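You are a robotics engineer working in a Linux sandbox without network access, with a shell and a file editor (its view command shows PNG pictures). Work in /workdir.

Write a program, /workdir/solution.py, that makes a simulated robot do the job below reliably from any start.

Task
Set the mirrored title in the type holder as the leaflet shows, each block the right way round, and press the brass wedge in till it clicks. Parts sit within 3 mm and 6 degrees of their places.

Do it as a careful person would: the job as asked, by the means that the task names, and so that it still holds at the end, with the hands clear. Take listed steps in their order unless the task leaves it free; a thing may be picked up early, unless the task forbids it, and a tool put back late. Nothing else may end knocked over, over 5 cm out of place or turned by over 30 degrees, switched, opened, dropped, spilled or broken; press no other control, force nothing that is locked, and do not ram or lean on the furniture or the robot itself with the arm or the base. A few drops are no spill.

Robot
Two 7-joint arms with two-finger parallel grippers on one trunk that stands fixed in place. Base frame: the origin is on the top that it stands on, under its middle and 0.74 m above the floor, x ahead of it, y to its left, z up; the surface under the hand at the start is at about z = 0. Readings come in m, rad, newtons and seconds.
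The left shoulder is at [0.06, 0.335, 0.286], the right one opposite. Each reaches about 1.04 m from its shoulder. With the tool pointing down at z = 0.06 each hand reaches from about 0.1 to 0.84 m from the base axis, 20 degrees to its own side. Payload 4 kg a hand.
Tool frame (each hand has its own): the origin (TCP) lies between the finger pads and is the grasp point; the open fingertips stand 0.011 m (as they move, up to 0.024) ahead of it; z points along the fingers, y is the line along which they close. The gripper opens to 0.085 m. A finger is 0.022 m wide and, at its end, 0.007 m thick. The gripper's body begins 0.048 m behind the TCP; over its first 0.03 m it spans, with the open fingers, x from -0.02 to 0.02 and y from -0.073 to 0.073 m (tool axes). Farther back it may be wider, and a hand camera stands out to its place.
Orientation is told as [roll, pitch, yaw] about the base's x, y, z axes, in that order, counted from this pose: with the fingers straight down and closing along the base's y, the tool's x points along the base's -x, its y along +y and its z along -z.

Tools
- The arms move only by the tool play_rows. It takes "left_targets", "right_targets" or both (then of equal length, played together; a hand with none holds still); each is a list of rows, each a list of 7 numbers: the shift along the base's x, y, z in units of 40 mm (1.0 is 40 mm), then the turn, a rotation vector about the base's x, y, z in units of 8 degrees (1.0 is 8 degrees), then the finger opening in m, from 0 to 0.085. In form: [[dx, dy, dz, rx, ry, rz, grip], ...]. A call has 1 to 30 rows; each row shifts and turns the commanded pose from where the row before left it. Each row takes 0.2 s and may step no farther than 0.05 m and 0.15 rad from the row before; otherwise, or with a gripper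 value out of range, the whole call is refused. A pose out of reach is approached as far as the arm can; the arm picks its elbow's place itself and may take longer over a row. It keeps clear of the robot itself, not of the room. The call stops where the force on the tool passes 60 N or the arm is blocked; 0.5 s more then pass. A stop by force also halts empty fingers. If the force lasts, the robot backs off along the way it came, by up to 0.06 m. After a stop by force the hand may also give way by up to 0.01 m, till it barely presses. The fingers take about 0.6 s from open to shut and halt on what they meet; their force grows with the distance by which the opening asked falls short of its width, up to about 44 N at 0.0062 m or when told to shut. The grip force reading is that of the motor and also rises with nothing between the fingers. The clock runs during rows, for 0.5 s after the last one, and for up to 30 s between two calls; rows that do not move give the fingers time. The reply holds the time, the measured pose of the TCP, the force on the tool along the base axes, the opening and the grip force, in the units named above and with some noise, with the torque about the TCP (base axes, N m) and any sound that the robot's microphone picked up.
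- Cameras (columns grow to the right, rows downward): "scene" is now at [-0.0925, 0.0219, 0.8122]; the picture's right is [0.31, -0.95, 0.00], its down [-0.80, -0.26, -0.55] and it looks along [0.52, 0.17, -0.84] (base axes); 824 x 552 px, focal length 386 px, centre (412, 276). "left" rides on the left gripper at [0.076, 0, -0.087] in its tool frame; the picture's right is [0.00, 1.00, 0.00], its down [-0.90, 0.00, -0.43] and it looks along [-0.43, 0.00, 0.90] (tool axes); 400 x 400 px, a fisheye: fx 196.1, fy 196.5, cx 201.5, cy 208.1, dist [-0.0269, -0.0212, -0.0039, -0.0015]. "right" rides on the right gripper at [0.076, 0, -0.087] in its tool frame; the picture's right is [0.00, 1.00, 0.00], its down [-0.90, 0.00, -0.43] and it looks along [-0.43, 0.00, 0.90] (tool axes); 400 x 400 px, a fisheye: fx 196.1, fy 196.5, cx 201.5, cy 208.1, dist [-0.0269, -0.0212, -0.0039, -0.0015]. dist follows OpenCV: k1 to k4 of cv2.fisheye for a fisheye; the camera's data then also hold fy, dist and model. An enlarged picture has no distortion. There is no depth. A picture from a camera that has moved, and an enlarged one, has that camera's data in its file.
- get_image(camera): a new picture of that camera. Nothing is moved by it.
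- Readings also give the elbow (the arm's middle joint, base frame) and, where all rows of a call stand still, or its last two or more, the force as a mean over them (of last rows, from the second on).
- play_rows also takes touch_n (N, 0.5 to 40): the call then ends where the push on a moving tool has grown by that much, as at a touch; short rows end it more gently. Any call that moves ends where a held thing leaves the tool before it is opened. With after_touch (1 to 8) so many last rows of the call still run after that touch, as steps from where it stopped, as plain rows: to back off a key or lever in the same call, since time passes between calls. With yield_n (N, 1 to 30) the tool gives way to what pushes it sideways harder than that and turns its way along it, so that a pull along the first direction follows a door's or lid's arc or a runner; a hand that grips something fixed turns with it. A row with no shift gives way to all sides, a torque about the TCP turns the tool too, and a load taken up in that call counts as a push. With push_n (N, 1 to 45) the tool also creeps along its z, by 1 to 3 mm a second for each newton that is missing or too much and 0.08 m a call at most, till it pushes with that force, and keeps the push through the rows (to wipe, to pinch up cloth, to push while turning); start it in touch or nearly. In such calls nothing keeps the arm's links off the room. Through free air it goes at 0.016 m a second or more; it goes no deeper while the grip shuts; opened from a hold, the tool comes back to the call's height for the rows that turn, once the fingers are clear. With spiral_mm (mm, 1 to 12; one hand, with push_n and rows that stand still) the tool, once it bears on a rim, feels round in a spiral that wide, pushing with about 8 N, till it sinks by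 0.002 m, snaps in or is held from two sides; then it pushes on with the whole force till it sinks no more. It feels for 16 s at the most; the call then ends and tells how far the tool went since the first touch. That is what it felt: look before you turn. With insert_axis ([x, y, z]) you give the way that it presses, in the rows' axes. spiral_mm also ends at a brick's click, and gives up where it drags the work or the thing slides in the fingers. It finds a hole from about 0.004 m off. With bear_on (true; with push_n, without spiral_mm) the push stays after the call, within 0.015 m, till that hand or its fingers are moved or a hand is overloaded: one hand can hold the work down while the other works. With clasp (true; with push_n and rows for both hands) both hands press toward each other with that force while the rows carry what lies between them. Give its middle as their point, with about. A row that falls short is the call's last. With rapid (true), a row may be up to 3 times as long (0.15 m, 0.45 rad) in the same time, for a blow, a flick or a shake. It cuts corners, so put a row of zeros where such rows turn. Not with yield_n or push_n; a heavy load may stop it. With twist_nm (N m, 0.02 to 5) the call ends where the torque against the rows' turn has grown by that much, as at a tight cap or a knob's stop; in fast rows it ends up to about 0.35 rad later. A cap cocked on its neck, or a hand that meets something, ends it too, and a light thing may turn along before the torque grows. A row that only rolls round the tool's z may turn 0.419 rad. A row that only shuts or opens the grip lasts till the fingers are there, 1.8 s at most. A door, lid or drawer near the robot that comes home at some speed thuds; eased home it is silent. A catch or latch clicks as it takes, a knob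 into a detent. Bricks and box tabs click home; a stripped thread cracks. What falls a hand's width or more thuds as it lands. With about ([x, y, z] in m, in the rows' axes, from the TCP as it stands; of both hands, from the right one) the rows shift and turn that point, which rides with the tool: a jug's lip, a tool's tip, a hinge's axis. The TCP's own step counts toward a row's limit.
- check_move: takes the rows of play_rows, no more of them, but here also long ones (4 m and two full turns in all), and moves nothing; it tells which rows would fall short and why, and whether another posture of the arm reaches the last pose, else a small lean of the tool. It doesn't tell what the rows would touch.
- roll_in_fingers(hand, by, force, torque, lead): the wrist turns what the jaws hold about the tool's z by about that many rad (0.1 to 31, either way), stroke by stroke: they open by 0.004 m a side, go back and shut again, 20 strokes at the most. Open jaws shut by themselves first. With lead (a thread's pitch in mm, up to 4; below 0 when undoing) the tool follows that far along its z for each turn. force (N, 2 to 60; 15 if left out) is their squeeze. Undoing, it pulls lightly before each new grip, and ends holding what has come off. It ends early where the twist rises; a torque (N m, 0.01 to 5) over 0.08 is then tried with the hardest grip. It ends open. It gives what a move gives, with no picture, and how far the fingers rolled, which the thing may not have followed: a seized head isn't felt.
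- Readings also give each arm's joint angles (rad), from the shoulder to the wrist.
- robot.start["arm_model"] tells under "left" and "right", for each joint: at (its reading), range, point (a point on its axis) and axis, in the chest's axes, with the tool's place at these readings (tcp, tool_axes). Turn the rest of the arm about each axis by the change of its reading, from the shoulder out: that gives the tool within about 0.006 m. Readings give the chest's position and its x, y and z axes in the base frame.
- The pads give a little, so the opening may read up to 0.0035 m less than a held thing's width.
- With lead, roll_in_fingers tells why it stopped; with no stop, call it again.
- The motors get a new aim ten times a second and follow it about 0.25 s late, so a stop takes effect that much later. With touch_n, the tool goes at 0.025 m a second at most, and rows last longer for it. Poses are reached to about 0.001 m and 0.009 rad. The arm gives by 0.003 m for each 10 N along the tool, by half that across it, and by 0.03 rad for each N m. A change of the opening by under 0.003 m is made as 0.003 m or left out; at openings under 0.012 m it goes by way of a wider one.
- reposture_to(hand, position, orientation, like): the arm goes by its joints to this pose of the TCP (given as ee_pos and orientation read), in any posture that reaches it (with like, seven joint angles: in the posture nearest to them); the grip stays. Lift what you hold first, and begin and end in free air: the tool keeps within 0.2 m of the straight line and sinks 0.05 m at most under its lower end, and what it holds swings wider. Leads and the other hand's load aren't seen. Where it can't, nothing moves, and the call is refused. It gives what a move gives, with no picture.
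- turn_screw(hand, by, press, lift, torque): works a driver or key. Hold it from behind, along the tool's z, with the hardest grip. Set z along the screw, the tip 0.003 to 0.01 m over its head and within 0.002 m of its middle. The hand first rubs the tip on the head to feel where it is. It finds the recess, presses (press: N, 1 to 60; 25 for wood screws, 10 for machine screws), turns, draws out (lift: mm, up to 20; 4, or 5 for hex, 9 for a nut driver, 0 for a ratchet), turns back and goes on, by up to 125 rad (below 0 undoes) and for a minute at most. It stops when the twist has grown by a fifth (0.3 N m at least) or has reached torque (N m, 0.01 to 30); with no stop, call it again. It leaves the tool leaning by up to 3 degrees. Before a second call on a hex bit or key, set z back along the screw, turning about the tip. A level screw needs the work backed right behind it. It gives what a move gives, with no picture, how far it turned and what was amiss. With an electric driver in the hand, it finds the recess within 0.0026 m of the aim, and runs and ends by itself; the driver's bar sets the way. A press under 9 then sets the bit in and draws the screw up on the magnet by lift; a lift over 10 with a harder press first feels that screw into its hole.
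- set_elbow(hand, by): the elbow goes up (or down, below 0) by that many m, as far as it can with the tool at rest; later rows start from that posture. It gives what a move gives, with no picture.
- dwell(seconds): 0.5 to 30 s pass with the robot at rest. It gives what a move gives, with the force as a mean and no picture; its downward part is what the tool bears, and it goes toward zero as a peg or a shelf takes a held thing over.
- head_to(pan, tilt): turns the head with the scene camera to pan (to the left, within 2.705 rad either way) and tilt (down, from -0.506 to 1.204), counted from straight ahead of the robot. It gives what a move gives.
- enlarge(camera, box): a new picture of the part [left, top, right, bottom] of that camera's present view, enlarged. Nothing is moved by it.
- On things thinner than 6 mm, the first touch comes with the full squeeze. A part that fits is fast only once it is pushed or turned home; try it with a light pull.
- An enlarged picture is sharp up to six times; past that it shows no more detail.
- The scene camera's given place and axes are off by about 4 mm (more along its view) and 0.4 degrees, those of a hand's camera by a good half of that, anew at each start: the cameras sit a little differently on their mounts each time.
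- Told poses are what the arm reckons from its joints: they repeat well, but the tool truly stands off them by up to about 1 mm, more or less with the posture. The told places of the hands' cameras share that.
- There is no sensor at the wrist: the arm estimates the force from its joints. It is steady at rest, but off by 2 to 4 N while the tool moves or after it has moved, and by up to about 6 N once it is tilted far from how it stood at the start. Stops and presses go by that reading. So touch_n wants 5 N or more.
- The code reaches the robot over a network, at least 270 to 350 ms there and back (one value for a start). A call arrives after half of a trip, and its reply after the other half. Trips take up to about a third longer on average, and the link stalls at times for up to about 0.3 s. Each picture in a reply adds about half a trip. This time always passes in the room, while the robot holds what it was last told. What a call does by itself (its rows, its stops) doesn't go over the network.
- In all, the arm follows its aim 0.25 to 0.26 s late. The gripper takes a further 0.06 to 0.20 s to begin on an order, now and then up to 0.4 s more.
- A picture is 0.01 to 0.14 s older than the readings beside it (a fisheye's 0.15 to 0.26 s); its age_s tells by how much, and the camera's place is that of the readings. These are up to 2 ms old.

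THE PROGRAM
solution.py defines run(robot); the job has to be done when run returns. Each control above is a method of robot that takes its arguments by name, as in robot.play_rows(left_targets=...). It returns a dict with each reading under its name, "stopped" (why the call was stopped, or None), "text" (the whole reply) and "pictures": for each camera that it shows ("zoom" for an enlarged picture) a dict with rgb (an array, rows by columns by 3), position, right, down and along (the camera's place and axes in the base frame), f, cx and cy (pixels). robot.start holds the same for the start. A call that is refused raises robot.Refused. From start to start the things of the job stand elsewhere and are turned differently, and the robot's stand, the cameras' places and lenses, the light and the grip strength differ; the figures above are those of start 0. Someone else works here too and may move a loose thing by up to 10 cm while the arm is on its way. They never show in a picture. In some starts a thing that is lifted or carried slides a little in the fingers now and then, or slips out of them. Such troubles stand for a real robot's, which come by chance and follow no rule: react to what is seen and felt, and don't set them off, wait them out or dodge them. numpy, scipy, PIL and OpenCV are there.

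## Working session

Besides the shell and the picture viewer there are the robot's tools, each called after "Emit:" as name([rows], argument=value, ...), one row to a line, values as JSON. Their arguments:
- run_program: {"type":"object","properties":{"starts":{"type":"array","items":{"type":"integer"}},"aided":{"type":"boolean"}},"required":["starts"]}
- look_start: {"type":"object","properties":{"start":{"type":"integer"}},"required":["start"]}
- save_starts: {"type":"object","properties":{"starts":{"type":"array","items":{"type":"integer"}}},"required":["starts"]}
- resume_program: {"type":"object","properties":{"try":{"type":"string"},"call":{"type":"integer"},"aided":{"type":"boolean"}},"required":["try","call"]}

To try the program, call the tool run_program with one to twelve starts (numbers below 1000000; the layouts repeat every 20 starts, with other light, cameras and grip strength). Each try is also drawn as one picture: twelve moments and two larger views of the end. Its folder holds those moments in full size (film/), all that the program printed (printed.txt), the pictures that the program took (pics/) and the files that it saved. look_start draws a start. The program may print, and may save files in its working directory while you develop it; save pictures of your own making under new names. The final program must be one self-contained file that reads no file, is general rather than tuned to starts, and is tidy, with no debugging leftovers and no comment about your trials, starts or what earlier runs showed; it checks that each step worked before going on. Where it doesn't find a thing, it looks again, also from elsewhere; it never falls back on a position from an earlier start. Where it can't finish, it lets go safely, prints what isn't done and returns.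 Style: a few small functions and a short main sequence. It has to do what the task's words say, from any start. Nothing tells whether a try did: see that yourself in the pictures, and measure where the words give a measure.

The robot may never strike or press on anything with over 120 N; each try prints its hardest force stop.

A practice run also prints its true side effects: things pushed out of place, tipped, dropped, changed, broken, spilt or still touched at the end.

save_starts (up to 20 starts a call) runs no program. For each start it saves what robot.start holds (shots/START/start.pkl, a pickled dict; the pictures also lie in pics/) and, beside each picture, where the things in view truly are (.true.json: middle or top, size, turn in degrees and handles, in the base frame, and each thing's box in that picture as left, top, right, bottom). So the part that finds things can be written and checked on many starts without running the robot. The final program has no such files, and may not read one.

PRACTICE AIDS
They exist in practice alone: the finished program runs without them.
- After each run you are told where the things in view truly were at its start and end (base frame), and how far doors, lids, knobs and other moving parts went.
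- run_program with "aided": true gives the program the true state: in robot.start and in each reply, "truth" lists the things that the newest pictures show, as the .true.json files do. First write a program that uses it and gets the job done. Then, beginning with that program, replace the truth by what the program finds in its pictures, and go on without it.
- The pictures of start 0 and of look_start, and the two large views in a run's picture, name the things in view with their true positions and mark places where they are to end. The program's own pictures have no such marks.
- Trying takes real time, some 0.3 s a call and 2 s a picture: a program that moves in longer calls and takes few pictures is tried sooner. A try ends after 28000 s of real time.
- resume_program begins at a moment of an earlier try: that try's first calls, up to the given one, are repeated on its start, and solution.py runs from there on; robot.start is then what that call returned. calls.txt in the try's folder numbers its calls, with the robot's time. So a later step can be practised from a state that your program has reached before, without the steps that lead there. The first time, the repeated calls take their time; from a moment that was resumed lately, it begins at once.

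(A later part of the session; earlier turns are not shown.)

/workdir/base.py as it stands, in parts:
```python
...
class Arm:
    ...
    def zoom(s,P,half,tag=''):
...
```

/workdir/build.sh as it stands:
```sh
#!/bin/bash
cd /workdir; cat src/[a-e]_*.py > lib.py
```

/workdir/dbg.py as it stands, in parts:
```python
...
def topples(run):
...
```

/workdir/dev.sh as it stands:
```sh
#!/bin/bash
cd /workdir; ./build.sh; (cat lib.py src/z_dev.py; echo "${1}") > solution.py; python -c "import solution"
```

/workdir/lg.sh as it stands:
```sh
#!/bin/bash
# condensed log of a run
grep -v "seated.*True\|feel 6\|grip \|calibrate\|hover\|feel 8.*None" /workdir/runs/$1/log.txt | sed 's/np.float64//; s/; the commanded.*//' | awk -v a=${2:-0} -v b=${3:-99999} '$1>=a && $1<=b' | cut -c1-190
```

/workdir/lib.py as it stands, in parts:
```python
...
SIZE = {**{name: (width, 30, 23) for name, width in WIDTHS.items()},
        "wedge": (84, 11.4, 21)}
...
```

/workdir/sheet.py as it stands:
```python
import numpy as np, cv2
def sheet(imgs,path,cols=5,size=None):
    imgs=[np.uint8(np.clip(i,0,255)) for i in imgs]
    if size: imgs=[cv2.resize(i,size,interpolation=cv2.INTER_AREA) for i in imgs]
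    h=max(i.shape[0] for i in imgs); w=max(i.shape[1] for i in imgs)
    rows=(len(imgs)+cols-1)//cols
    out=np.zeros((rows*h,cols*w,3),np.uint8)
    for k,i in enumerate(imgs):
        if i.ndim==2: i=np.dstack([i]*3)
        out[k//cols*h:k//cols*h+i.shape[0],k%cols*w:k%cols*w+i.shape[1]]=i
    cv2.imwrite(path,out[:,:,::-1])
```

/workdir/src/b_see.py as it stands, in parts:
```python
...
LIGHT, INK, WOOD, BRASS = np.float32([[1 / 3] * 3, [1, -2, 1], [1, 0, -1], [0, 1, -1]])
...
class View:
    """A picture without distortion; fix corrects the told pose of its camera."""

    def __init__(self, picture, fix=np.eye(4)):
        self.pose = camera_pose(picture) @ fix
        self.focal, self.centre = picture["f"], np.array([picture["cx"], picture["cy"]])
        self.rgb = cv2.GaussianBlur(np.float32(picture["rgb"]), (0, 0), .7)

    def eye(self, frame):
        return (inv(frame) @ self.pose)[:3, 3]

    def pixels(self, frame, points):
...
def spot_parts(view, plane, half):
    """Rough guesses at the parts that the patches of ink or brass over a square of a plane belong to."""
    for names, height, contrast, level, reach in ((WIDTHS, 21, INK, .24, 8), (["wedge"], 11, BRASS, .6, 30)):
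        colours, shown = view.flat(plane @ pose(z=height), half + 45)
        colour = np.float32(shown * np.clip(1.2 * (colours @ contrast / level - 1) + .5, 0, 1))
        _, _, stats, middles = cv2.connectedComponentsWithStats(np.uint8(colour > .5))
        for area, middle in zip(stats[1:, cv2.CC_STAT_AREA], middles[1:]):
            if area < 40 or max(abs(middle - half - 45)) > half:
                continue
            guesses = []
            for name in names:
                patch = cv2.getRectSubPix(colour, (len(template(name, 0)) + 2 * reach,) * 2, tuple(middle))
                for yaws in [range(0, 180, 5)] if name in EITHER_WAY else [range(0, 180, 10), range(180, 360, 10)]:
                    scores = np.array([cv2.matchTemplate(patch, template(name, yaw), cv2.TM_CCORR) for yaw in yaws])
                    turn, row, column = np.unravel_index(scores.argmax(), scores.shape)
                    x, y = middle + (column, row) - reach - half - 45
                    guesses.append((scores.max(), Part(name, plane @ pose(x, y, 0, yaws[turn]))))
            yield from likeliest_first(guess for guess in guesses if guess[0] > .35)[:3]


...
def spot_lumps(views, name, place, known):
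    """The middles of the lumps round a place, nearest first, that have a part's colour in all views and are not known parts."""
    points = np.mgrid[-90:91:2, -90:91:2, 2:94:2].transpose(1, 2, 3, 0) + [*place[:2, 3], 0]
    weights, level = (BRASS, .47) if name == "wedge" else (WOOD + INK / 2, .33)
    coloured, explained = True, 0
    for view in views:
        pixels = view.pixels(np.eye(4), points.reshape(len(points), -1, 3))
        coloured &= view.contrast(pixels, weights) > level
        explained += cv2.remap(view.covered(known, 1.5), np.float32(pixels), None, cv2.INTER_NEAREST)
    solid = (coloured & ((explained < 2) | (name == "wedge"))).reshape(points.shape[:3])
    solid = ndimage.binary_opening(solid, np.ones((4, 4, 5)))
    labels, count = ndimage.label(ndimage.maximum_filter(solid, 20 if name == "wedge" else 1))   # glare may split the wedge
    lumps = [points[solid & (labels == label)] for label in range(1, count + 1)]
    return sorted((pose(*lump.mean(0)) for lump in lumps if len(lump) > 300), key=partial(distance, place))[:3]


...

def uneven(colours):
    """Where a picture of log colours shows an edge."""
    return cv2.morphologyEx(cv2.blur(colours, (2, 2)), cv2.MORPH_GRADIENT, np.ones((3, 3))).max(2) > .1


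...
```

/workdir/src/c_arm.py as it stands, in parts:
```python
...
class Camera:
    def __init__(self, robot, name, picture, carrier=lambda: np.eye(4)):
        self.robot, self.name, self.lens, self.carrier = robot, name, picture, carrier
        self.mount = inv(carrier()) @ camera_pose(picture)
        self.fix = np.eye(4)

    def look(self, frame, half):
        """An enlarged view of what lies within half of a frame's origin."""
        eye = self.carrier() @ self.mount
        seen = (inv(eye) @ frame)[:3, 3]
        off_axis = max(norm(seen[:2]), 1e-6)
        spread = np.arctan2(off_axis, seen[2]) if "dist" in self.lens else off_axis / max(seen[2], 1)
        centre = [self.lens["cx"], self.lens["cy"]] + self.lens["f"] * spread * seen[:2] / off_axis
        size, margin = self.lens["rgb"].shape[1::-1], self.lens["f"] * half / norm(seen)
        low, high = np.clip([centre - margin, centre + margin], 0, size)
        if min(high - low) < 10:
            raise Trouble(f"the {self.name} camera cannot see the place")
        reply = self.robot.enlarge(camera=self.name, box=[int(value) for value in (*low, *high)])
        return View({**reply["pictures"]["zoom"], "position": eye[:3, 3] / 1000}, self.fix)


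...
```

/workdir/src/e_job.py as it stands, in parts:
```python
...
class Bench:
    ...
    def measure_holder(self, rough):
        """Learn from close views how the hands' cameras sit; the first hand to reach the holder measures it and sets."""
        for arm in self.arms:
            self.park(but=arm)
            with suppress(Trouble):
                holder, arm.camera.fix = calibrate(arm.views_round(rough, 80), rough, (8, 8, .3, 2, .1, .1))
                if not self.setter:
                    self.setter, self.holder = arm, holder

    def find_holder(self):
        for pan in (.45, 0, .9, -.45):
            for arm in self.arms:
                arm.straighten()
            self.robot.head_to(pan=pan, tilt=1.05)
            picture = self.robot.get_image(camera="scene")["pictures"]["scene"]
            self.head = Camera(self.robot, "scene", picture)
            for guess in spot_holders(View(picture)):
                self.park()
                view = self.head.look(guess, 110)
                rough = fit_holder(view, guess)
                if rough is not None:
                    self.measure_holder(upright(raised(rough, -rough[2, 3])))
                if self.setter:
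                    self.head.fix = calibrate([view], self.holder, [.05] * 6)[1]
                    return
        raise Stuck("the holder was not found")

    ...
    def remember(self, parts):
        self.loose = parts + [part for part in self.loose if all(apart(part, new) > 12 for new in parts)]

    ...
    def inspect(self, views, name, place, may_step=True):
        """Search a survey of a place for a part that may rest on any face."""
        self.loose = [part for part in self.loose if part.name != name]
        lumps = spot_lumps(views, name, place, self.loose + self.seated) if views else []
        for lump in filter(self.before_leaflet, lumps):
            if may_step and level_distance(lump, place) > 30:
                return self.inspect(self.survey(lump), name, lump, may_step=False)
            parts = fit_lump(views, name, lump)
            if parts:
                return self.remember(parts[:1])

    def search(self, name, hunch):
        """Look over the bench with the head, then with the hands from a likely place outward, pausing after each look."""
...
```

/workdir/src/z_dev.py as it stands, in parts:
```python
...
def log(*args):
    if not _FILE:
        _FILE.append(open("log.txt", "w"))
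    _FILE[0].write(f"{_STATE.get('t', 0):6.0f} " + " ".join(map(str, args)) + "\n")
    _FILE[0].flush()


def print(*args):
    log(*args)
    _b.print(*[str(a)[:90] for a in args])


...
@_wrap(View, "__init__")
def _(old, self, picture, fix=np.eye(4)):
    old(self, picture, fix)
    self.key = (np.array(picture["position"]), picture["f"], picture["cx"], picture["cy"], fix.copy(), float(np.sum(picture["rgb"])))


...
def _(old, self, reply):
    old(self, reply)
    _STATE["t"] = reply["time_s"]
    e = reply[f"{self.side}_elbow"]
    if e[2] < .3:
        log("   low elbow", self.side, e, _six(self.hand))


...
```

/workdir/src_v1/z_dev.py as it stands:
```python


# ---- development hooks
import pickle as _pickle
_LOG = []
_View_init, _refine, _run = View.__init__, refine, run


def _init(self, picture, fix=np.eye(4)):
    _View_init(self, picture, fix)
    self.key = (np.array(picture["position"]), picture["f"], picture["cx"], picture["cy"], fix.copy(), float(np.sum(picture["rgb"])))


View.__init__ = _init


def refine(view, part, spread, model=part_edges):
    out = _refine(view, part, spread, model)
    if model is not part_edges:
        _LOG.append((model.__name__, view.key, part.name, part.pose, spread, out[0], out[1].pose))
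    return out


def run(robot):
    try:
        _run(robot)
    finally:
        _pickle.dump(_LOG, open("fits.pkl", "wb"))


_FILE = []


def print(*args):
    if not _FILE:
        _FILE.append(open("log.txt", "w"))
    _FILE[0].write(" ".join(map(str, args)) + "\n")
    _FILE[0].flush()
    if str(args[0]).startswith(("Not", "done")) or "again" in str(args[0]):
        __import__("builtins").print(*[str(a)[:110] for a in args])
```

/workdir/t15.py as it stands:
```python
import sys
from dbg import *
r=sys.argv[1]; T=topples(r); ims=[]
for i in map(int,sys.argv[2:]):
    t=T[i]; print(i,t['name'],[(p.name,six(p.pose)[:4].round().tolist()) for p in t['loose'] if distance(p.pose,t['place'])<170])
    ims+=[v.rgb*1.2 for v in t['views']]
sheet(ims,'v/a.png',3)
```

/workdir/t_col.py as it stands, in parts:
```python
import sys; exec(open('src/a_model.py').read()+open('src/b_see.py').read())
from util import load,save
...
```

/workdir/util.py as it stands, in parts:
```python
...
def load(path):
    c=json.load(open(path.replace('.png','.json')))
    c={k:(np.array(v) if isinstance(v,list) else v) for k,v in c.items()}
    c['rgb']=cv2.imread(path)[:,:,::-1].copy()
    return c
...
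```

Emit:
run_program(starts=[21,32], aided=true)

```text
start 21: the program ran to its end; ended at 500 s after 228 calls; force stops 0; side effects: none; picture: runs/021_start21/film.png
truly, at the start (base frame, m): type block middle [0.293, 0.079, 0.018], turned 122.0 degrees; type block middle [0.403, 0.064, 0.018], turned 77.0 degrees; type block middle [0.375, 0.145, 0.018], turned -138.0 degrees; type block middle [0.218, 0.109, 0.018], turned -54.0 degrees; type block middle [0.334, 0.105, 0.018], turned -132.0 degrees; type block middle [0.31, 0.288, 0.012], turned 123.0 degrees; type block middle [0.298, 0.166, 0.018], turned 149.0 degrees; type block middle [0.336, 0.019, 0.018], turned -135.0 degrees; type block middle [0.49, 0.226, 0.012], turned 110.0 degrees; locking wedge middle [0.251, 0.027, 0.017], turned -136.0 degrees; leaflet middle [0.585, -0.014, 0.133], turned -136.0 degrees; type board middle [0.319, 0.092, 0.005], turned -136.0 degrees; leaflet middle [0.278, -0.335, 0.133], turned -135.0 degrees
truly, at the end (base frame, m): type block middle [0.215, -0.05, 0.02], turned -135.0 degrees; type block middle [0.165, -0.099, 0.02], turned -135.0 degrees; type block middle [0.182, -0.083, 0.02], turned -135.0 degrees; type block middle [0.199, -0.066, 0.02], turned -135.0 degrees; type block middle [0.178, -0.009, 0.02], turned -135.0 degrees; type block middle [0.166, -0.022, 0.02], turned -135.0 degrees; type block middle [0.152, -0.035, 0.02], turned -135.0 degrees; type block middle [0.14, -0.047, 0.02], turned 45.0 degrees; type block middle [0.128, -0.06, 0.02], turned -135.0 degrees; locking wedge middle [0.133, -0.093, 0.019], turned -135.0 degrees; leaflet middle [0.278, -0.335, 0.133], turned -135.0 degrees
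stopped in row 5 (right hand): the held thing left the tool; the commanded pose is now the
done

start 32: the program ran to its end; ended at 1046 s after 458 calls; force stops 0; side effects: none; picture: runs/021_start32/film.png
truly, at the start (base frame, m): type block middle [0.239, 0.353, 0.018], turned 94.0 degrees; type block middle [0.302, 0.412, 0.018], turned -93.0 degrees; type block middle [0.237, 0.469, 0.018], turned -91.0 degrees; type block middle [0.175, 0.352, 0.018], turned -91.0 degrees; type block middle [0.217, 0.407, 0.018], turned 15.0 degrees; type block middle [0.15, 0.597, 0.012], turned -90.0 degrees; type block middle [0.174, 0.41, 0.018], turned 92.0 degrees; type block middle [0.317, 0.324, 0.018], turned 145.0 degrees; type block middle [0.379, 0.418, 0.012], turned 86.0 degrees; locking wedge middle [0.24, 0.297, 0.017], turned -89.0 degrees; leaflet middle [0.534, 0.49, 0.133], turned -90.0 degrees; leaflet middle [0.534, 0.06, 0.133], turned -90.0 degrees; type board middle [0.238, 0.391, 0.005], turned -89.0 degrees; tie ribbon middle [0.264, 0.005, 0.001]
truly, at the end (base frame, m): type block middle [0.288, 0.217, 0.02], turned -90.0 degrees; type block middle [0.287, 0.147, 0.02], turned -90.0 degrees; type block middle [0.287, 0.171, 0.02], turned -90.0 degrees; type block middle [0.287, 0.194, 0.02], turned -90.0 degrees; type block middle [0.233, 0.219, 0.02], turned -90.0 degrees; type block middle [0.15, 0.597, 0.012], turned -90.0 degrees; type block middle [0.174, 0.41, 0.018], turned 92.0 degrees; type block middle [0.317, 0.324, 0.018], turned 145.0 degrees; type block middle [0.379, 0.418, 0.012], turned 86.0 degrees; locking wedge middle [0.24, 0.297, 0.017], turned -89.0 degrees; type board middle [0.238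, 0.391, 0.005], turned -89.0 degrees
Not finished: no loose L was found
```

```bash
cd /workdir; ./lg.sh 021_start32 | head -120; echo; ./lg.sh 021_start21
```

```text
    64 PLAN Y right shift 30.0 [241.9, 355.2, 1.3, 93.9, 0.0, -0.0] -> [150.5, 215.4, 3.0, 44.9, -0.0, 0.0] leans 15 15 cpu 1
   129    seated Y False [(0.0, [0.0, -0.0, 0.0, 0.0]), (0.0, [0.0, -0.0, 0.0, 0.0]), (0.0, [0.0, -0.0, 0.0, 0.0])]
   129    lumps Y [151.0, 216.0] []
   141 PLAN Y right set 30.0 [151.8, 216.7, -0.5, 44.4, 0.0, -0.0] -> [288.0, 216.4, 8.0, -90.1, 0.0, 0.0] leans 0 0 cpu 0
   185 PLAN B right shift 22.0 [177.6, 354.3, 1.3, -91.1, 0.0, -0.0] -> [160.5, 215.4, 3.0, -90.1, 0.0, 0.0] leans 0 0 cpu 1
   244    seated B False [(0.0, [0.0, -0.0, 0.0, 0.0]), (0.0, [0.0, -0.0, 0.0, 0.0]), (0.0, [0.0, -0.0, 0.0, 0.0])]
   244    lumps B [160.0, 215.0] []
   255 PLAN B right set 30.0 [161.6, 216.6, -0.8, -89.7, -0.0, -0.0] -> [287.9, 193.9, 8.0, -90.1, 0.0, 0.0] leans 0 0 cpu 0
   296 PLAN A left shift 30.0 [239.7, 471.3, 2.6, -91.3, -0.0, -0.0] -> [370.6, 225.0, 3.0, -90.1, 0.0, 0.0] leans 15 15 cpu 0
   303    low elbow left [0.0149, 0.748, 0.2817] [239.5, 471.4, 61.7, 88.7, 14.7, -0.0]
   306    low elbow left [0.0109, 0.7469, 0.257] [237.1, 471.4, 35.8, 88.7, 14.7, -0.0]
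   308    low elbow left [0.0069, 0.7451, 0.2382] [236.6, 469.6, 18.4, 88.7, 15.1, -0.1]
   310    low elbow left [0.0069, 0.7451, 0.2382] [236.8, 469.6, 18.4, 88.7, 15.1, -0.2]
   312    low elbow left [0.01, 0.7479, 0.285] [236.4, 469.1, 65.5, 88.7, 15.1, -0.2]
   348    seated A False [(0.07, [-1.5, 0.7, -0.3, -0.6]), (0.0, [0.0, -0.0, 0.0, 0.0]), (0.0, [0.0, -0.0, 0.0, 0.0])]
   348    lumps A [371.0, 225.0] [[371.0, 224.0, 17.0], [453.0, 223.0, 33.0]]
   348    stray A [([371.5, 224.1, 0.8, -90.0, 0.2, 0.3], (0.94))]
   348 PLAN A right set 30.0 [371.5, 224.1, 0.8, -90.0, 0.2, 0.3] -> [287.9, 170.4, 8.0, -90.1, 0.0, 0.0] leans 0 0 cpu 0
   388 PLAN B left shift 30.0 [305.5, 414.4, 1.4, -92.8, -0.0, -0.0] -> [370.6, 225.0, 3.0, -90.1, 0.0, 0.0] leans 0 0 cpu 1
   440    seated B False [(0.0, [0.0, -0.0, 0.0, 0.0]), (0.05, [-0.7, -0.2, -0.3, -0.1]), (0.0, [0.0, -0.0, 0.0, 0.0])]
   440    lumps B [370.0, 225.0] [[372.0, 224.0, 16.0], [453.0, 224.0, 33.0]]
   440    stray B [([371.6, 224.2, 0.6, -90.1, 0.4, -0.0], (0.91))]
   440 PLAN B right set 30.0 [371.6, 224.2, 0.6, -90.1, 0.4, -0.0] -> [287.9, 146.9, 8.0, -90.1, 0.0, 0.0] leans 0 0 cpu 0
   488 PLAN heart right shift 17.0 [220.3, 410.5, 0.8, 14.7, 0.0, 0.0] -> [160.5, 215.4, 3.0, -0.1, -0.0, 0.0] leans 15 15 cpu 1
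   534    seated heart False [(0.0, [0.0, 0.0, 0.0, 0.0]), (0.0, [0.0, 0.0, 0.0, 0.0]), (0.03, [-0.4, 0.3, 0.3, 0.1])]
   534    lumps heart [160.0, 216.0] [[160.0, 216.0, 15.0]]
   534    stray heart [([160.2, 216.0, 0.4, -0.0, -0.1, 0.7], (0.98))]
   534 PLAN heart right set 30.0 [160.2, 216.0, 0.4, -0.0, -0.1, 0.7] -> [233.1, 219.5, 8.0, -90.1, 0.0, 0.0] leans 1 0 cpu 0
   594    lumps L [151.0, 615.0] []
   613    lumps L [41.0, 616.0] []
   634    lumps L [151.0, 505.0] []
   655    lumps L [261.0, 615.0] []
   674    lumps L [41.0, 506.0] []
   696    lumps L [261.0, 505.0] []
   714    lumps L [-69.0, 616.0] []
   736    lumps L [-69.0, 506.0] []
   759    lumps L [371.0, 615.0] []
   781    lumps L [261.0, 395.0] []
   802    lumps L [371.0, 505.0] []
   823    lumps L [-69.0, 396.0] []
   848    lumps L [371.0, 395.0] []
   872    lumps L [261.0, 285.0] []
   899    lumps L [371.0, 285.0] [[452.0, 235.0, 39.0]]
   921    lumps L [150.0, 175.0] []
   945    lumps L [260.0, 175.0] []
   971    lumps L [370.0, 175.0] [[455.0, 167.0, 35.0], [452.0, 216.0, 29.0]]
   992    lumps L [150.0, 65.0] []
  1015    lumps L [260.0, 65.0] []
  1039    lumps L [370.0, 65.0] [[452.0, 47.0, 39.0]]
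  1039 Not finished: no loose L was found

    69 PLAN Y right set 30.0 [295.8, 78.6, 2.5, 121.3, -0.0, -0.0] -> [214.4, -51.1, 8.0, -135.3, 0.0, -0.0] leans 0 0 cpu 0
   109 PLAN B right set 30.0 [220.7, 108.3, 1.9, -54.7, 0.0, -0.0] -> [198.4, -66.9, 8.0, -135.3, 0.0, -0.0] leans 0 0 cpu 0
   136 PLAN A right set 30.0 [378.9, 144.8, 2.1, -138.6, -0.0, 0.0] -> [181.7, -83.4, 8.0, -135.3, 0.0, -0.0] leans 0 0 cpu 0
   163 PLAN B right set 30.0 [406.7, 62.9, 2.0, 76.9, 0.0, 0.0] -> [165.0, -100.0, 8.0, -135.3, 0.0, -0.0] leans 0 0 cpu 0
   179 stopped in row 5 (right hand): the held thing left the tool
   192    seated B False [(0.0, [0.0, 0.0, -0.0, 0.0]), (0.0, [0.0, 0.0, -0.0, 0.0]), (0.0, [0.0, 0.0, -0.0, 0.0])]
   192    lumps B [369.0, 51.0] [[371.0, 52.0, 20.0]]
   192    stray B [([370.5, 52.4, 6.1, 95.3, 0.1, 0.4], (0.98))]
   192 PLAN B right set 30.0 [370.5, 52.4, 6.1, 95.3, 0.1, 0.4] -> [165.0, -100.0, 8.0, -135.3, 0.0, -0.0] leans 0 0 cpu 0
   240 PLAN heart right set 30.0 [333.2, 105.6, 4.7, -132.5, -0.0, 0.0] -> [177.9, -10.0, 8.0, -135.3, 0.0, -0.0] leans 0 0 cpu 0
   266 PLAN L right set 30.0 [311.1, 286.1, 1.5, 123.1, -0.0, 0.0] -> [165.5, -22.3, 8.0, -135.3, 0.0, -0.0] leans 0 0 cpu 0
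   294 PLAN R right set 30.0 [301.7, 165.5, 1.1, 148.2, 0.0, -0.0] -> [151.6, -36.0, 8.0, -135.3, 0.0, -0.0] leans 0 0 cpu 0
   322 PLAN I right set 30.0 [334.7, 19.3, 5.8, 44.7, -0.0, -0.0] -> [139.9, -47.6, 8.0, -135.3, 0.0, -0.0] leans 0 0 cpu 0
   355 PLAN G right set 30.0 [490.6, 223.5, 1.1, 109.4, -0.0, 0.0] -> [127.1, -60.3, 8.0, -135.3, 0.0, -0.0] leans 0 0 cpu 0
   406 PLAN wedge right set 11.4 [252.6, 25.6, 2.8, -46.4, -0.0, 0.0] -> [133.1, -93.0, 8.0, -45.3, 0.0, 0.0] leans 0 0 cpu 0
   468    feel 30 [-0.3, 0.1, 15.9] stopped in row 17 (right hand) SNAP
   486 done
```

View /workdir/runs/021_start32/film.png

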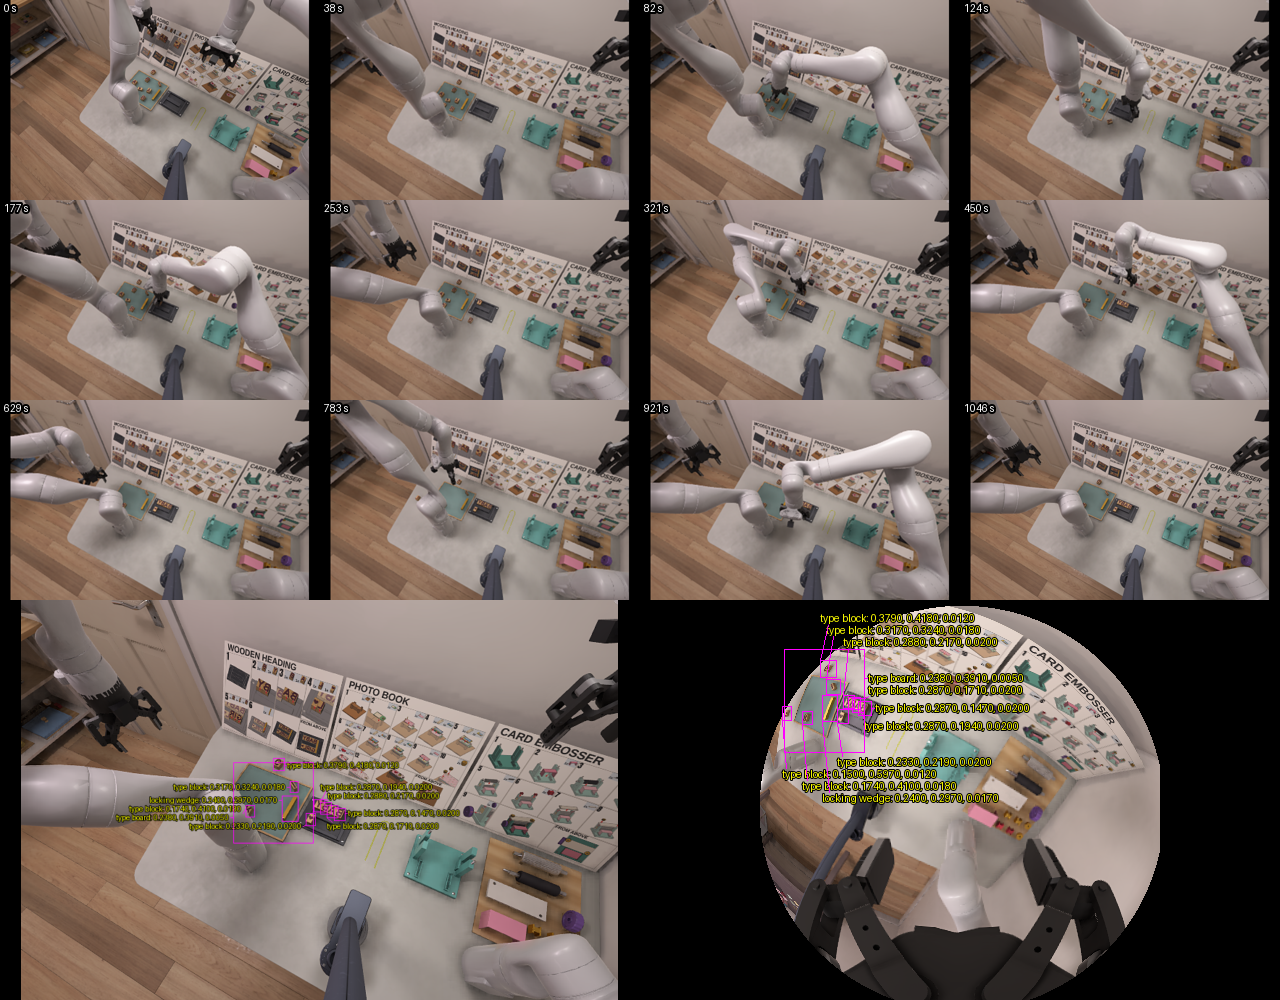

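```bash
cd /workdir; OMP_NUM_THREADS=1 python t15.py 021_start32 0 5 7 4
```

```text
0 Y [('wedge', [239.0, 297.0, 6.0, 1.0])]
5 L []
7 L [('R', [174.0, 410.0, 6.0, 92.0])]
4 heart [('wedge', [242.0, 298.0, 2.0, 1.0]), ('Y', [288.0, 216.0, 8.0, -90.0]), ('B', [288.0, 194.0, 8.0, -90.0]), ('A', [288.0, 170.0, 8.0, -90.0])]
```

View /workdir/v/a.png

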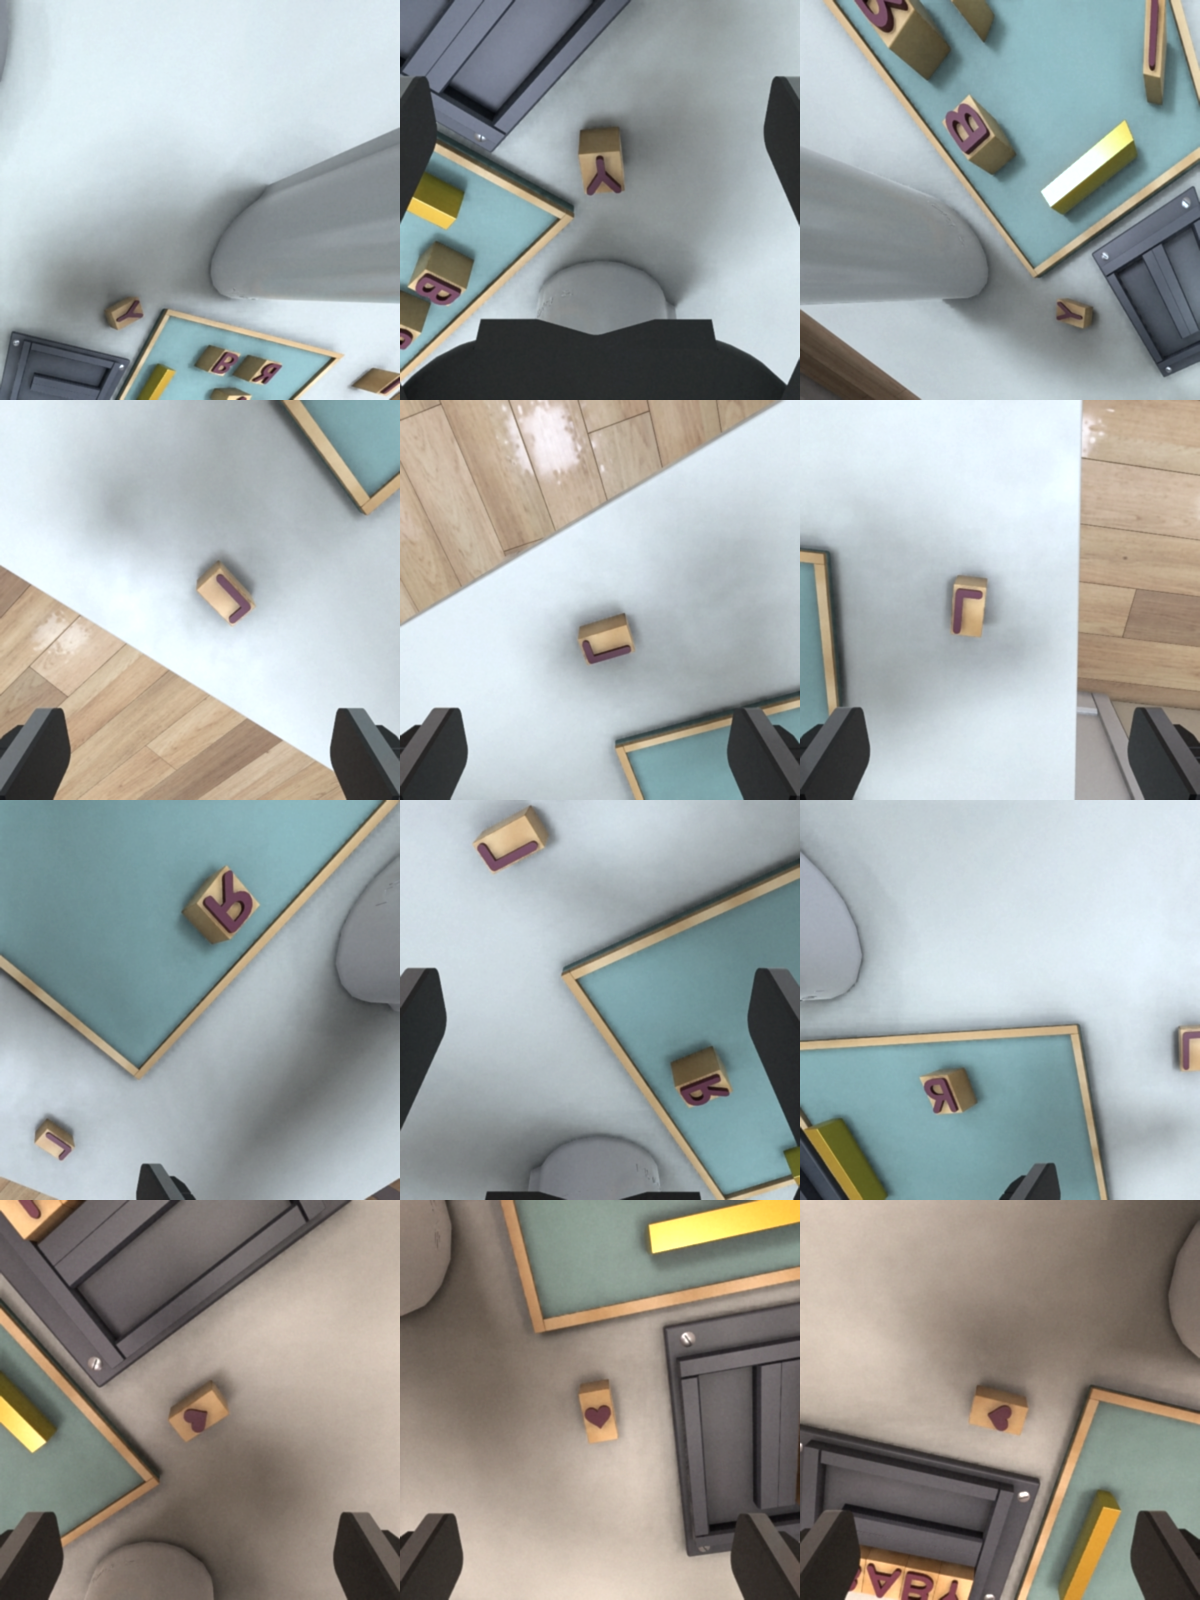

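```bash
cd /workdir; cat util.py; ls shots shots/0 shots/0/pics; ls runs/021_start32/pics | head -20; cat > t18.py <<'E'
from dbg import *
import os
for r in sorted(os.listdir('runs')):
    if r<'016': continue
    fs=sorted(glob.glob(f'runs/{r}/pics/*zoom.png'))[:7]
    out=[]
    for f in fs:
        p=util.load(f); c=np.log(np.float32(p['rgb']).reshape(-1,3)+8); l=c@LIGHT
        m=np.median(c[l>np.median(l)],0)
        out.append(f"{np.exp(m@LIGHT)-8:3.0f} {m@WOOD:+.2f} {m@INK:+.2f}")
    print(r,' | '.join(out))
E
python t18.py
```

```text
import numpy as np, json, cv2, pickle
def load(path):
    c=json.load(open(path.replace('.png','.json')))
    c={k:(np.array(v) if isinstance(v,list) else v) for k,v in c.items()}
    c['rgb']=cv2.imread(path)[:,:,::-1].copy()
    return c
def ray(c,u,v):
    return c['along']+c['right']*(u-c['cx'])/c['f']+c['down']*(v-c['cy'])/c['f']
def hit(c,u,v,z):
    d=ray(c,u,v); return c['position']+d*(z-c['position'][2])/d[2]
def proj(c,P):
    d=np.asarray(P)-c['position']; z=d@c['along']
    return np.stack([c['cx']+c['f']*(d@c['right'])/z,c['cy']+c['f']*(d@c['down'])/z],-1)
def top(c,x0,x1,y0,y1,z,res):
    xs=np.arange(x1,x0,-res); ys=np.arange(y1,y0,-res)
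    X,Y=np.meshgrid(xs,ys,indexing='ij')
    uv=proj(c,np.stack([X,Y,np.full_like(X,z)],-1)).astype('f4')
    return cv2.remap(c['rgb'],uv[...,0],uv[...,1],cv2.INTER_LINEAR)
def save(p,rgb): cv2.imwrite(p,np.ascontiguousarray(rgb[:,:,::-1]) if rgb.ndim==3 else rgb)
shots:
0
1
10
11
12
13
14
15
16
17
18
19
2
20
21
22
23
24
25
26
27
28
29
3
30
31
32
33
34
35
36
37
38
39
4
5
6
7
8
9

shots/0:
pics
start.pkl

shots/0/pics:
000_left.json
000_left.png
000_left.true.json
000_right.json
000_right.png
000_right.true.json
000_scene.json
000_scene.png
000_scene.true.json
000_left.json
000_left.png
000_right.json
000_right.png
000_scene.json
000_scene.png
006_scene.json
006_scene.png
007_zoom.json
007_zoom.png
011_zoom.json
011_zoom.png
013_zoom.json
013_zoom.png
016_zoom.json
016_zoom.png
023_zoom.json
023_zoom.png
026_zoom.json
026_zoom.png
016_start0 152 +0.17 -0.00 | 134 +0.13 +0.02 | 156 +0.13 +0.01 | 160 +0.12 +0.01 | 168 +0.18 -0.04 | 182 +0.19 -0.06 | 180 +0.18 -0.05
016_start4 192 +0.05 -0.01 | 174 +0.04 +0.02 | 206 +0.05 +0.02 | 192 +0.04 +0.03 | 189 +0.08 +0.01 | 179 +0.07 +0.01 | 180 +0.08 +0.00
017_start15 157 +0.11 +0.02 | 174 +0.10 -0.00 | 187 +0.10 +0.00 | 167 +0.10 +0.00 | 165 +0.09 +0.02 | 148 +0.10 +0.02 | 157 +0.10 +0.02
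017_start4 192 +0.05 -0.01 | 174 +0.04 +0.02 | 207 +0.04 +0.01 | 192 +0.03 +0.02 | 182 +0.08 +0.01 | 185 +0.07 +0.01 | 200 +0.08 -0.00
018_start15 157 +0.11 +0.02 | 175 +0.10 +0.01 | 187 +0.10 +0.00 | 167 +0.10 +0.00 | 165 +0.09 +0.02 | 147 +0.10 +0.02 | 157 +0.10 +0.02
018_start4 192 +0.05 -0.01 | 175 +0.04 +0.01 | 207 +0.04 +0.02 | 192 +0.04 +0.02 | 182 +0.08 +0.01 | 177 +0.08 +0.01 | 165 +0.07 +0.00
019_start15 157 +0.11 +0.02 | 174 +0.10 -0.00 | 187 +0.10 +0.00 | 167 +0.10 +0.00 | 165 +0.09 +0.02 | 148 +0.10 +0.01 | 157 +0.10 +0.02
019_start3 171 +0.16 +0.02 | 192 +0.13 +0.02 | 192 +0.13 +0.02 | 203 +0.13 +0.01 | 169 +0.14 +0.01 | 181 +0.12 +0.02 | 193 +0.12 +0.02
019_start9 186 +0.07 -0.03 | 148 +0.12 -0.04 | 155 +0.12 -0.04 | 156 +0.12 -0.03 | 194 +0.13 +0.01 | 191 +0.13 +0.02 | 199 +0.13 +0.01
020_start9 186 +0.07 -0.03 | 148 +0.12 -0.04 | 154 +0.12 -0.03 | 155 +0.12 -0.03 | 194 +0.13 +0.00 | 190 +0.13 +0.01 | 199 +0.13 +0.00
021_start21 165 +0.05 +0.06 | 145 +0.08 +0.04 | 154 +0.08 +0.04 | 152 +0.07 +0.04 | 166 +0.09 +0.06 | 174 +0.09 +0.05 | 179 +0.08 +0.05
021_start32 175 +0.07 +0.02 | 146 +0.16 -0.00 | 169 +0.16 -0.01 | 137 +0.17 -0.00 | 168 -0.08 -0.05 | 167 -0.07 -0.04 | 176 -0.08 -0.06
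```

```bash
cd /workdir; python - <<'E'
s=open('src/b_see.py').read()
s=s.replace('''    """A picture without distortion; fix corrects the told pose of its camera."""

    def __init__(self, picture, fix=np.eye(4)):''','''    """A picture without distortion; fix corrects the told pose of its camera, gains its colour cast."""

    def __init__(self, picture, fix=np.eye(4), gains=1):''')
s=s.replace('np.float32(picture["rgb"]), (0, 0), .7)','np.float32(picture["rgb"] * gains), (0, 0), .7)')
s=s.replace('INK, .24, 8), (["wedge"], 11, BRASS, .6, 30)','INK, .23, 8), (["wedge"], 11, BRASS, .55, 30)')
s=s.replace('(BRASS, .47) if name == "wedge" else (WOOD + INK / 2, .33)','(BRASS, .43) if name == "wedge" else (WOOD + INK / 2, .23)')
s=s.replace('''def uneven(colours):''','''def white_balance(views):
    """The gains that turn the bench grey, which makes up most of the brighter half of these views."""
    colours = np.vstack([view.rgb.reshape(-1, 3) for view in views])
    bench = np.median(colours[colours @ LIGHT >= np.median(colours @ LIGHT)], axis=0)
    return bench.mean() / bench


def uneven(colours):''')
open('src/b_see.py','w').write(s)
s=open('src/c_arm.py').read()
s=s.replace('''        self.fix = np.eye(4)

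''','''        self.fix, self.gains = np.eye(4), 1

    def calibrate(self, views, holder, spread):
        """Learn the mount and the colour cast from views of the holder; returns the holder's pose, free within spread."""
        holder, fix = calibrate(views, holder, spread)
        self.fix, self.gains = self.fix @ fix, self.gains * white_balance(views)
        return holder

''')
s=s.replace('eye[:3, 3] / 1000}, self.fix)','eye[:3, 3] / 1000}, self.fix, self.gains)')
open('src/c_arm.py','w').write(s)
s=open('src/e_job.py').read()
s=s.replace("holder, arm.camera.fix = calibrate(arm.views_round","holder = arm.camera.calibrate(arm.views_round")
s=s.replace("self.head.fix = calibrate([view], self.holder, [.05] * 6)[1]","self.head.calibrate([view], self.holder, [.05] * 6)")
s=s.replace('''        self.loose = [part for part in self.loose if part.name != name]
        lumps = spot_lumps(views, name, place, self.loose + self.seated) if views else []
''','''        others = [part for part in self.loose if part.name != name]
        lumps = spot_lumps(views, name, place, others + self.seated) if views else []
''')
s=s.replace('''            if parts:
                return self.remember(parts[:1])
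''','''            if parts:
                self.loose = others
                return self.remember(parts[:1])
''')
open('src/e_job.py','w').write(s)
s=open('src/z_dev.py').read()
s=s.replace('''def _(old, self, picture, fix=np.eye(4)):
    old(self, picture, fix)''','''def _(old, self, picture, fix=np.eye(4), gains=1):
    old(self, picture, fix, gains)''')
open('src/z_dev.py','w').write(s)
E
./build.sh
cat > t19.py <<'E'
from dbg import *
import multiprocessing as mp, sys
cv2.setNumThreads(1)
def job(r):
    Z=[View(util.load(f)) for f in sorted(glob.glob(f'runs/{r}/pics/*zoom.png'))[:7]]
    G=[white_balance(Z[1:4]),white_balance(Z[4:7])]
    s=f"{r} {G}"
    for i,t in enumerate(topples(r)):
        g=white_balance(t['views']); g=min(G,key=lambda x:norm(x-g))
        for v in t['views']: v.rgb=np.float32(v.rgb*g)
        if not t['truth']: continue
        tr=[np.array(x['centre'])*1000 for x in t['truth'] if ('wedge' in x['name'] if t['name']=='wedge' else x['name']=='type block' and round(x['size'][0]*1000)==SIZE[t['name']][0])]
        tr=[c for c in tr if norm(c[:2]-t['place'][:2,3])<75]
        L=spot_lumps(t['views'],t['name'],t['place'],t['loose'])
        if tr or L: s+=f"\n  {i} {t['name']} truth {[c.round().astype(int).tolist() for c in tr]} lumps {[l[:3,3].round().astype(int).tolist() for l in L]}"
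    return s
if __name__=='__main__':
    for s in mp.Pool().map(job,sys.argv[1:],1): print(s)
E
OMP_NUM_THREADS=1 python t19.py 021_start32 021_start21 019_start3 019_start9 018_start4 018_start15 017_start4 016_start0
```

```text
021_start32 [array([0.92, 1.  , 1.1 ], dtype=float32), array([1.05, 0.99, 0.97], dtype=float32)]
  0 Y truth [[151, 216, 12]] lumps [[151, 215, 16]]
  1 B truth [[160, 216, 12]] lumps [[161, 215, 16]]
  2 A truth [[371, 224, 12]] lumps [[374, 222, 15], [454, 223, 32]]
  3 B truth [[371, 224, 12]] lumps [[374, 221, 12], [453, 224, 32]]
  4 heart truth [[160, 216, 12]] lumps [[160, 216, 15]]
  5 L truth [[150, 597, 12]] lumps [[150, 597, 16], [121, 682, 36]]
  6 L truth [] lumps [[31, 676, 36]]
  7 L truth [] lumps [[151, 592, 13]]
  8 L truth [] lumps [[223, 690, 35]]
  12 L truth [] lumps [[-155, 499, 30]]
  13 L truth [] lumps [[332, 699, 34]]
  19 L truth [] lumps [[452, 235, 37]]
  22 L truth [] lumps [[453, 218, 26]]
  25 L truth [] lumps [[453, 47, 40]]
021_start21 [array([0.95, 1.02, 1.03], dtype=float32), array([0.95, 1.02, 1.04], dtype=float32)]
  0 B truth [[371, 53, 18]] lumps [[371, 52, 20]]
019_start3 [array([0.93, 1.01, 1.07], dtype=float32), array([0.93, 1.01, 1.07], dtype=float32)]
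  0 Y truth [[208, 123, 12]] lumps [[208, 121, 16]]
  1 L truth [[209, 124, 12]] lumps [[209, 123, 14]]
  2 G truth [[322, 94, 18]] lumps [[320, 95, 21]]
  3 wedge truth [[133, -93, 20]] lumps [[127, -87, 25]]
  4 wedge truth [[133, -93, 20]] lumps [[132, -92, 26]]
019_start9 [array([0.95, 0.99, 1.07], dtype=float32), array([0.93, 1.  , 1.07], dtype=float32)]
  0 Y truth [[344, 234, 18]] lumps [[346, 235, 21]]
  1 A truth [[365, 68, 12]] lumps [[366, 69, 16]]
  2 L truth [[388, 115, 12]] lumps [[389, 116, 16]]
  3 R truth [[365, 68, 12]] lumps [[366, 69, 15]]
  4 G truth [[365, 68, 12]] lumps [[367, 69, 16]]
  5 wedge truth [[223, 39, 37]] lumps [[242, 22, 42]]
  6 wedge truth [[223, 39, 37]] lumps [[227, 36, 35]]
  7 wedge truth [[167, 45, 6]] lumps [[173, 50, 13]]
  8 wedge truth [[167, 45, 6]] lumps [[168, 46, 12]]
018_start4 [array([0.97, 1.01, 1.02], dtype=float32), array([0.96, 1.  , 1.04], dtype=float32)]
  0 heart truth [[351, 123, 18]] lumps [[352, 123, 19]]
  1 R truth [[400, 140, 18]] lumps [[401, 140, 19]]
  2 R truth [[400, 140, 18]] lumps [[401, 139, 20]]
  3 I truth [] lumps [[164, -29, 23]]
  4 I truth [[161, -29, 19]] lumps [[161, -29, 20]]
018_start15 [array([0.95, 1.  , 1.05], dtype=float32), array([0.95, 1.01, 1.05], dtype=float32)]
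  0 L truth [] lumps [[272, 498, 33], [204, 482, 18]]
  1 L truth [] lumps [[238, 540, 38]]
  2 L truth [] lumps [[332, 501, 39]]
  3 L truth [] lumps [[295, 547, 38]]
  12 L truth [] lumps [[-152, 87, 36]]
  13 L truth [] lumps [[-200, 85, 39]]
  14 L truth [] lumps [[452, 33, 30]]
  18 L truth [] lumps [[452, 16, 31]]
  22 L truth [] lumps [[453, -155, 40]]
  23 L truth [] lumps [[457, -160, 30]]
017_start4 [array([0.98, 1.01, 1.02], dtype=float32), array([0.96, 1.  , 1.04], dtype=float32)]
  0 A truth [[294, 26, 12]] lumps [[295, 26, 19]]
  1 A truth [[245, 159, 13]] lumps [[245, 158, 17]]
  2 A truth [[237, 222, 12]] lumps [[237, 222, 17]]
  3 heart truth [[350, 123, 18]] lumps [[351, 122, 20]]
  4 L truth [[196, 145, 9]] lumps [[197, 144, 15]]
  5 L truth [[196, 145, 9]] lumps [[196, 144, 15]]
  6 L truth [[385, 88, 18]] lumps [[387, 88, 19]]
  7 R truth [[269, 100, 21]] lumps [[270, 98, 19]]
  8 I truth [[361, 65, 21]] lumps [[362, 63, 26]]
  9 I truth [[361, 65, 21]] lumps [[362, 63, 28]]
  10 I truth [[361, 65, 21]] lumps [[363, 63, 27]]
  11 I truth [[361, 65, 21]] lumps [[362, 63, 27]]
  12 I truth [[361, 65, 21]] lumps [[362, 64, 28]]
  13 I truth [[361, 65, 21]] lumps [[362, 63, 28]]
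  14 I truth [[361, 65, 21]] lumps [[363, 63, 28]]
  15 I truth [[361, 65, 21]] lumps [[362, 64, 28]]
  16 I truth [[361, 65, 21]] lumps [[362, 63, 29]]
  17 I truth [[361, 65, 21]] lumps [[362, 63, 27]]
  18 I truth [[361, 65, 21]] lumps [[362, 63, 28]]
  19 I truth [[361, 65, 21]] lumps [[362, 63, 27]]
  20 I truth [[361, 65, 21]] lumps [[362, 63, 28]]
  21 I truth [[361, 65, 21]] lumps [[362, 63, 28]]
  22 I truth [[361, 65, 21]] lumps [[362, 63, 27]]
  23 I truth [[361, 65, 21]] lumps [[362, 63, 27]]
  24 I truth [[361, 65, 21]] lumps [[362, 63, 28]]
  25 I truth [[361, 65, 21]] lumps [[362, 64, 28]]
  26 I truth [[361, 65, 21]] lumps [[362, 63, 27]]
016_start0 [array([0.93, 1.01, 1.07], dtype=float32), array([0.92, 0.99, 1.11], dtype=float32)]
  0 Y truth [[152, 66, 12]] lumps []
  1 L truth [[308, 137, 18]] lumps []
  2 G truth [[308, 136, 18]] lumps []
```

```bash
cd /workdir; ./dev.sh 'CHAOS.update(wedge=[35])'
```

```text
(no output)
```

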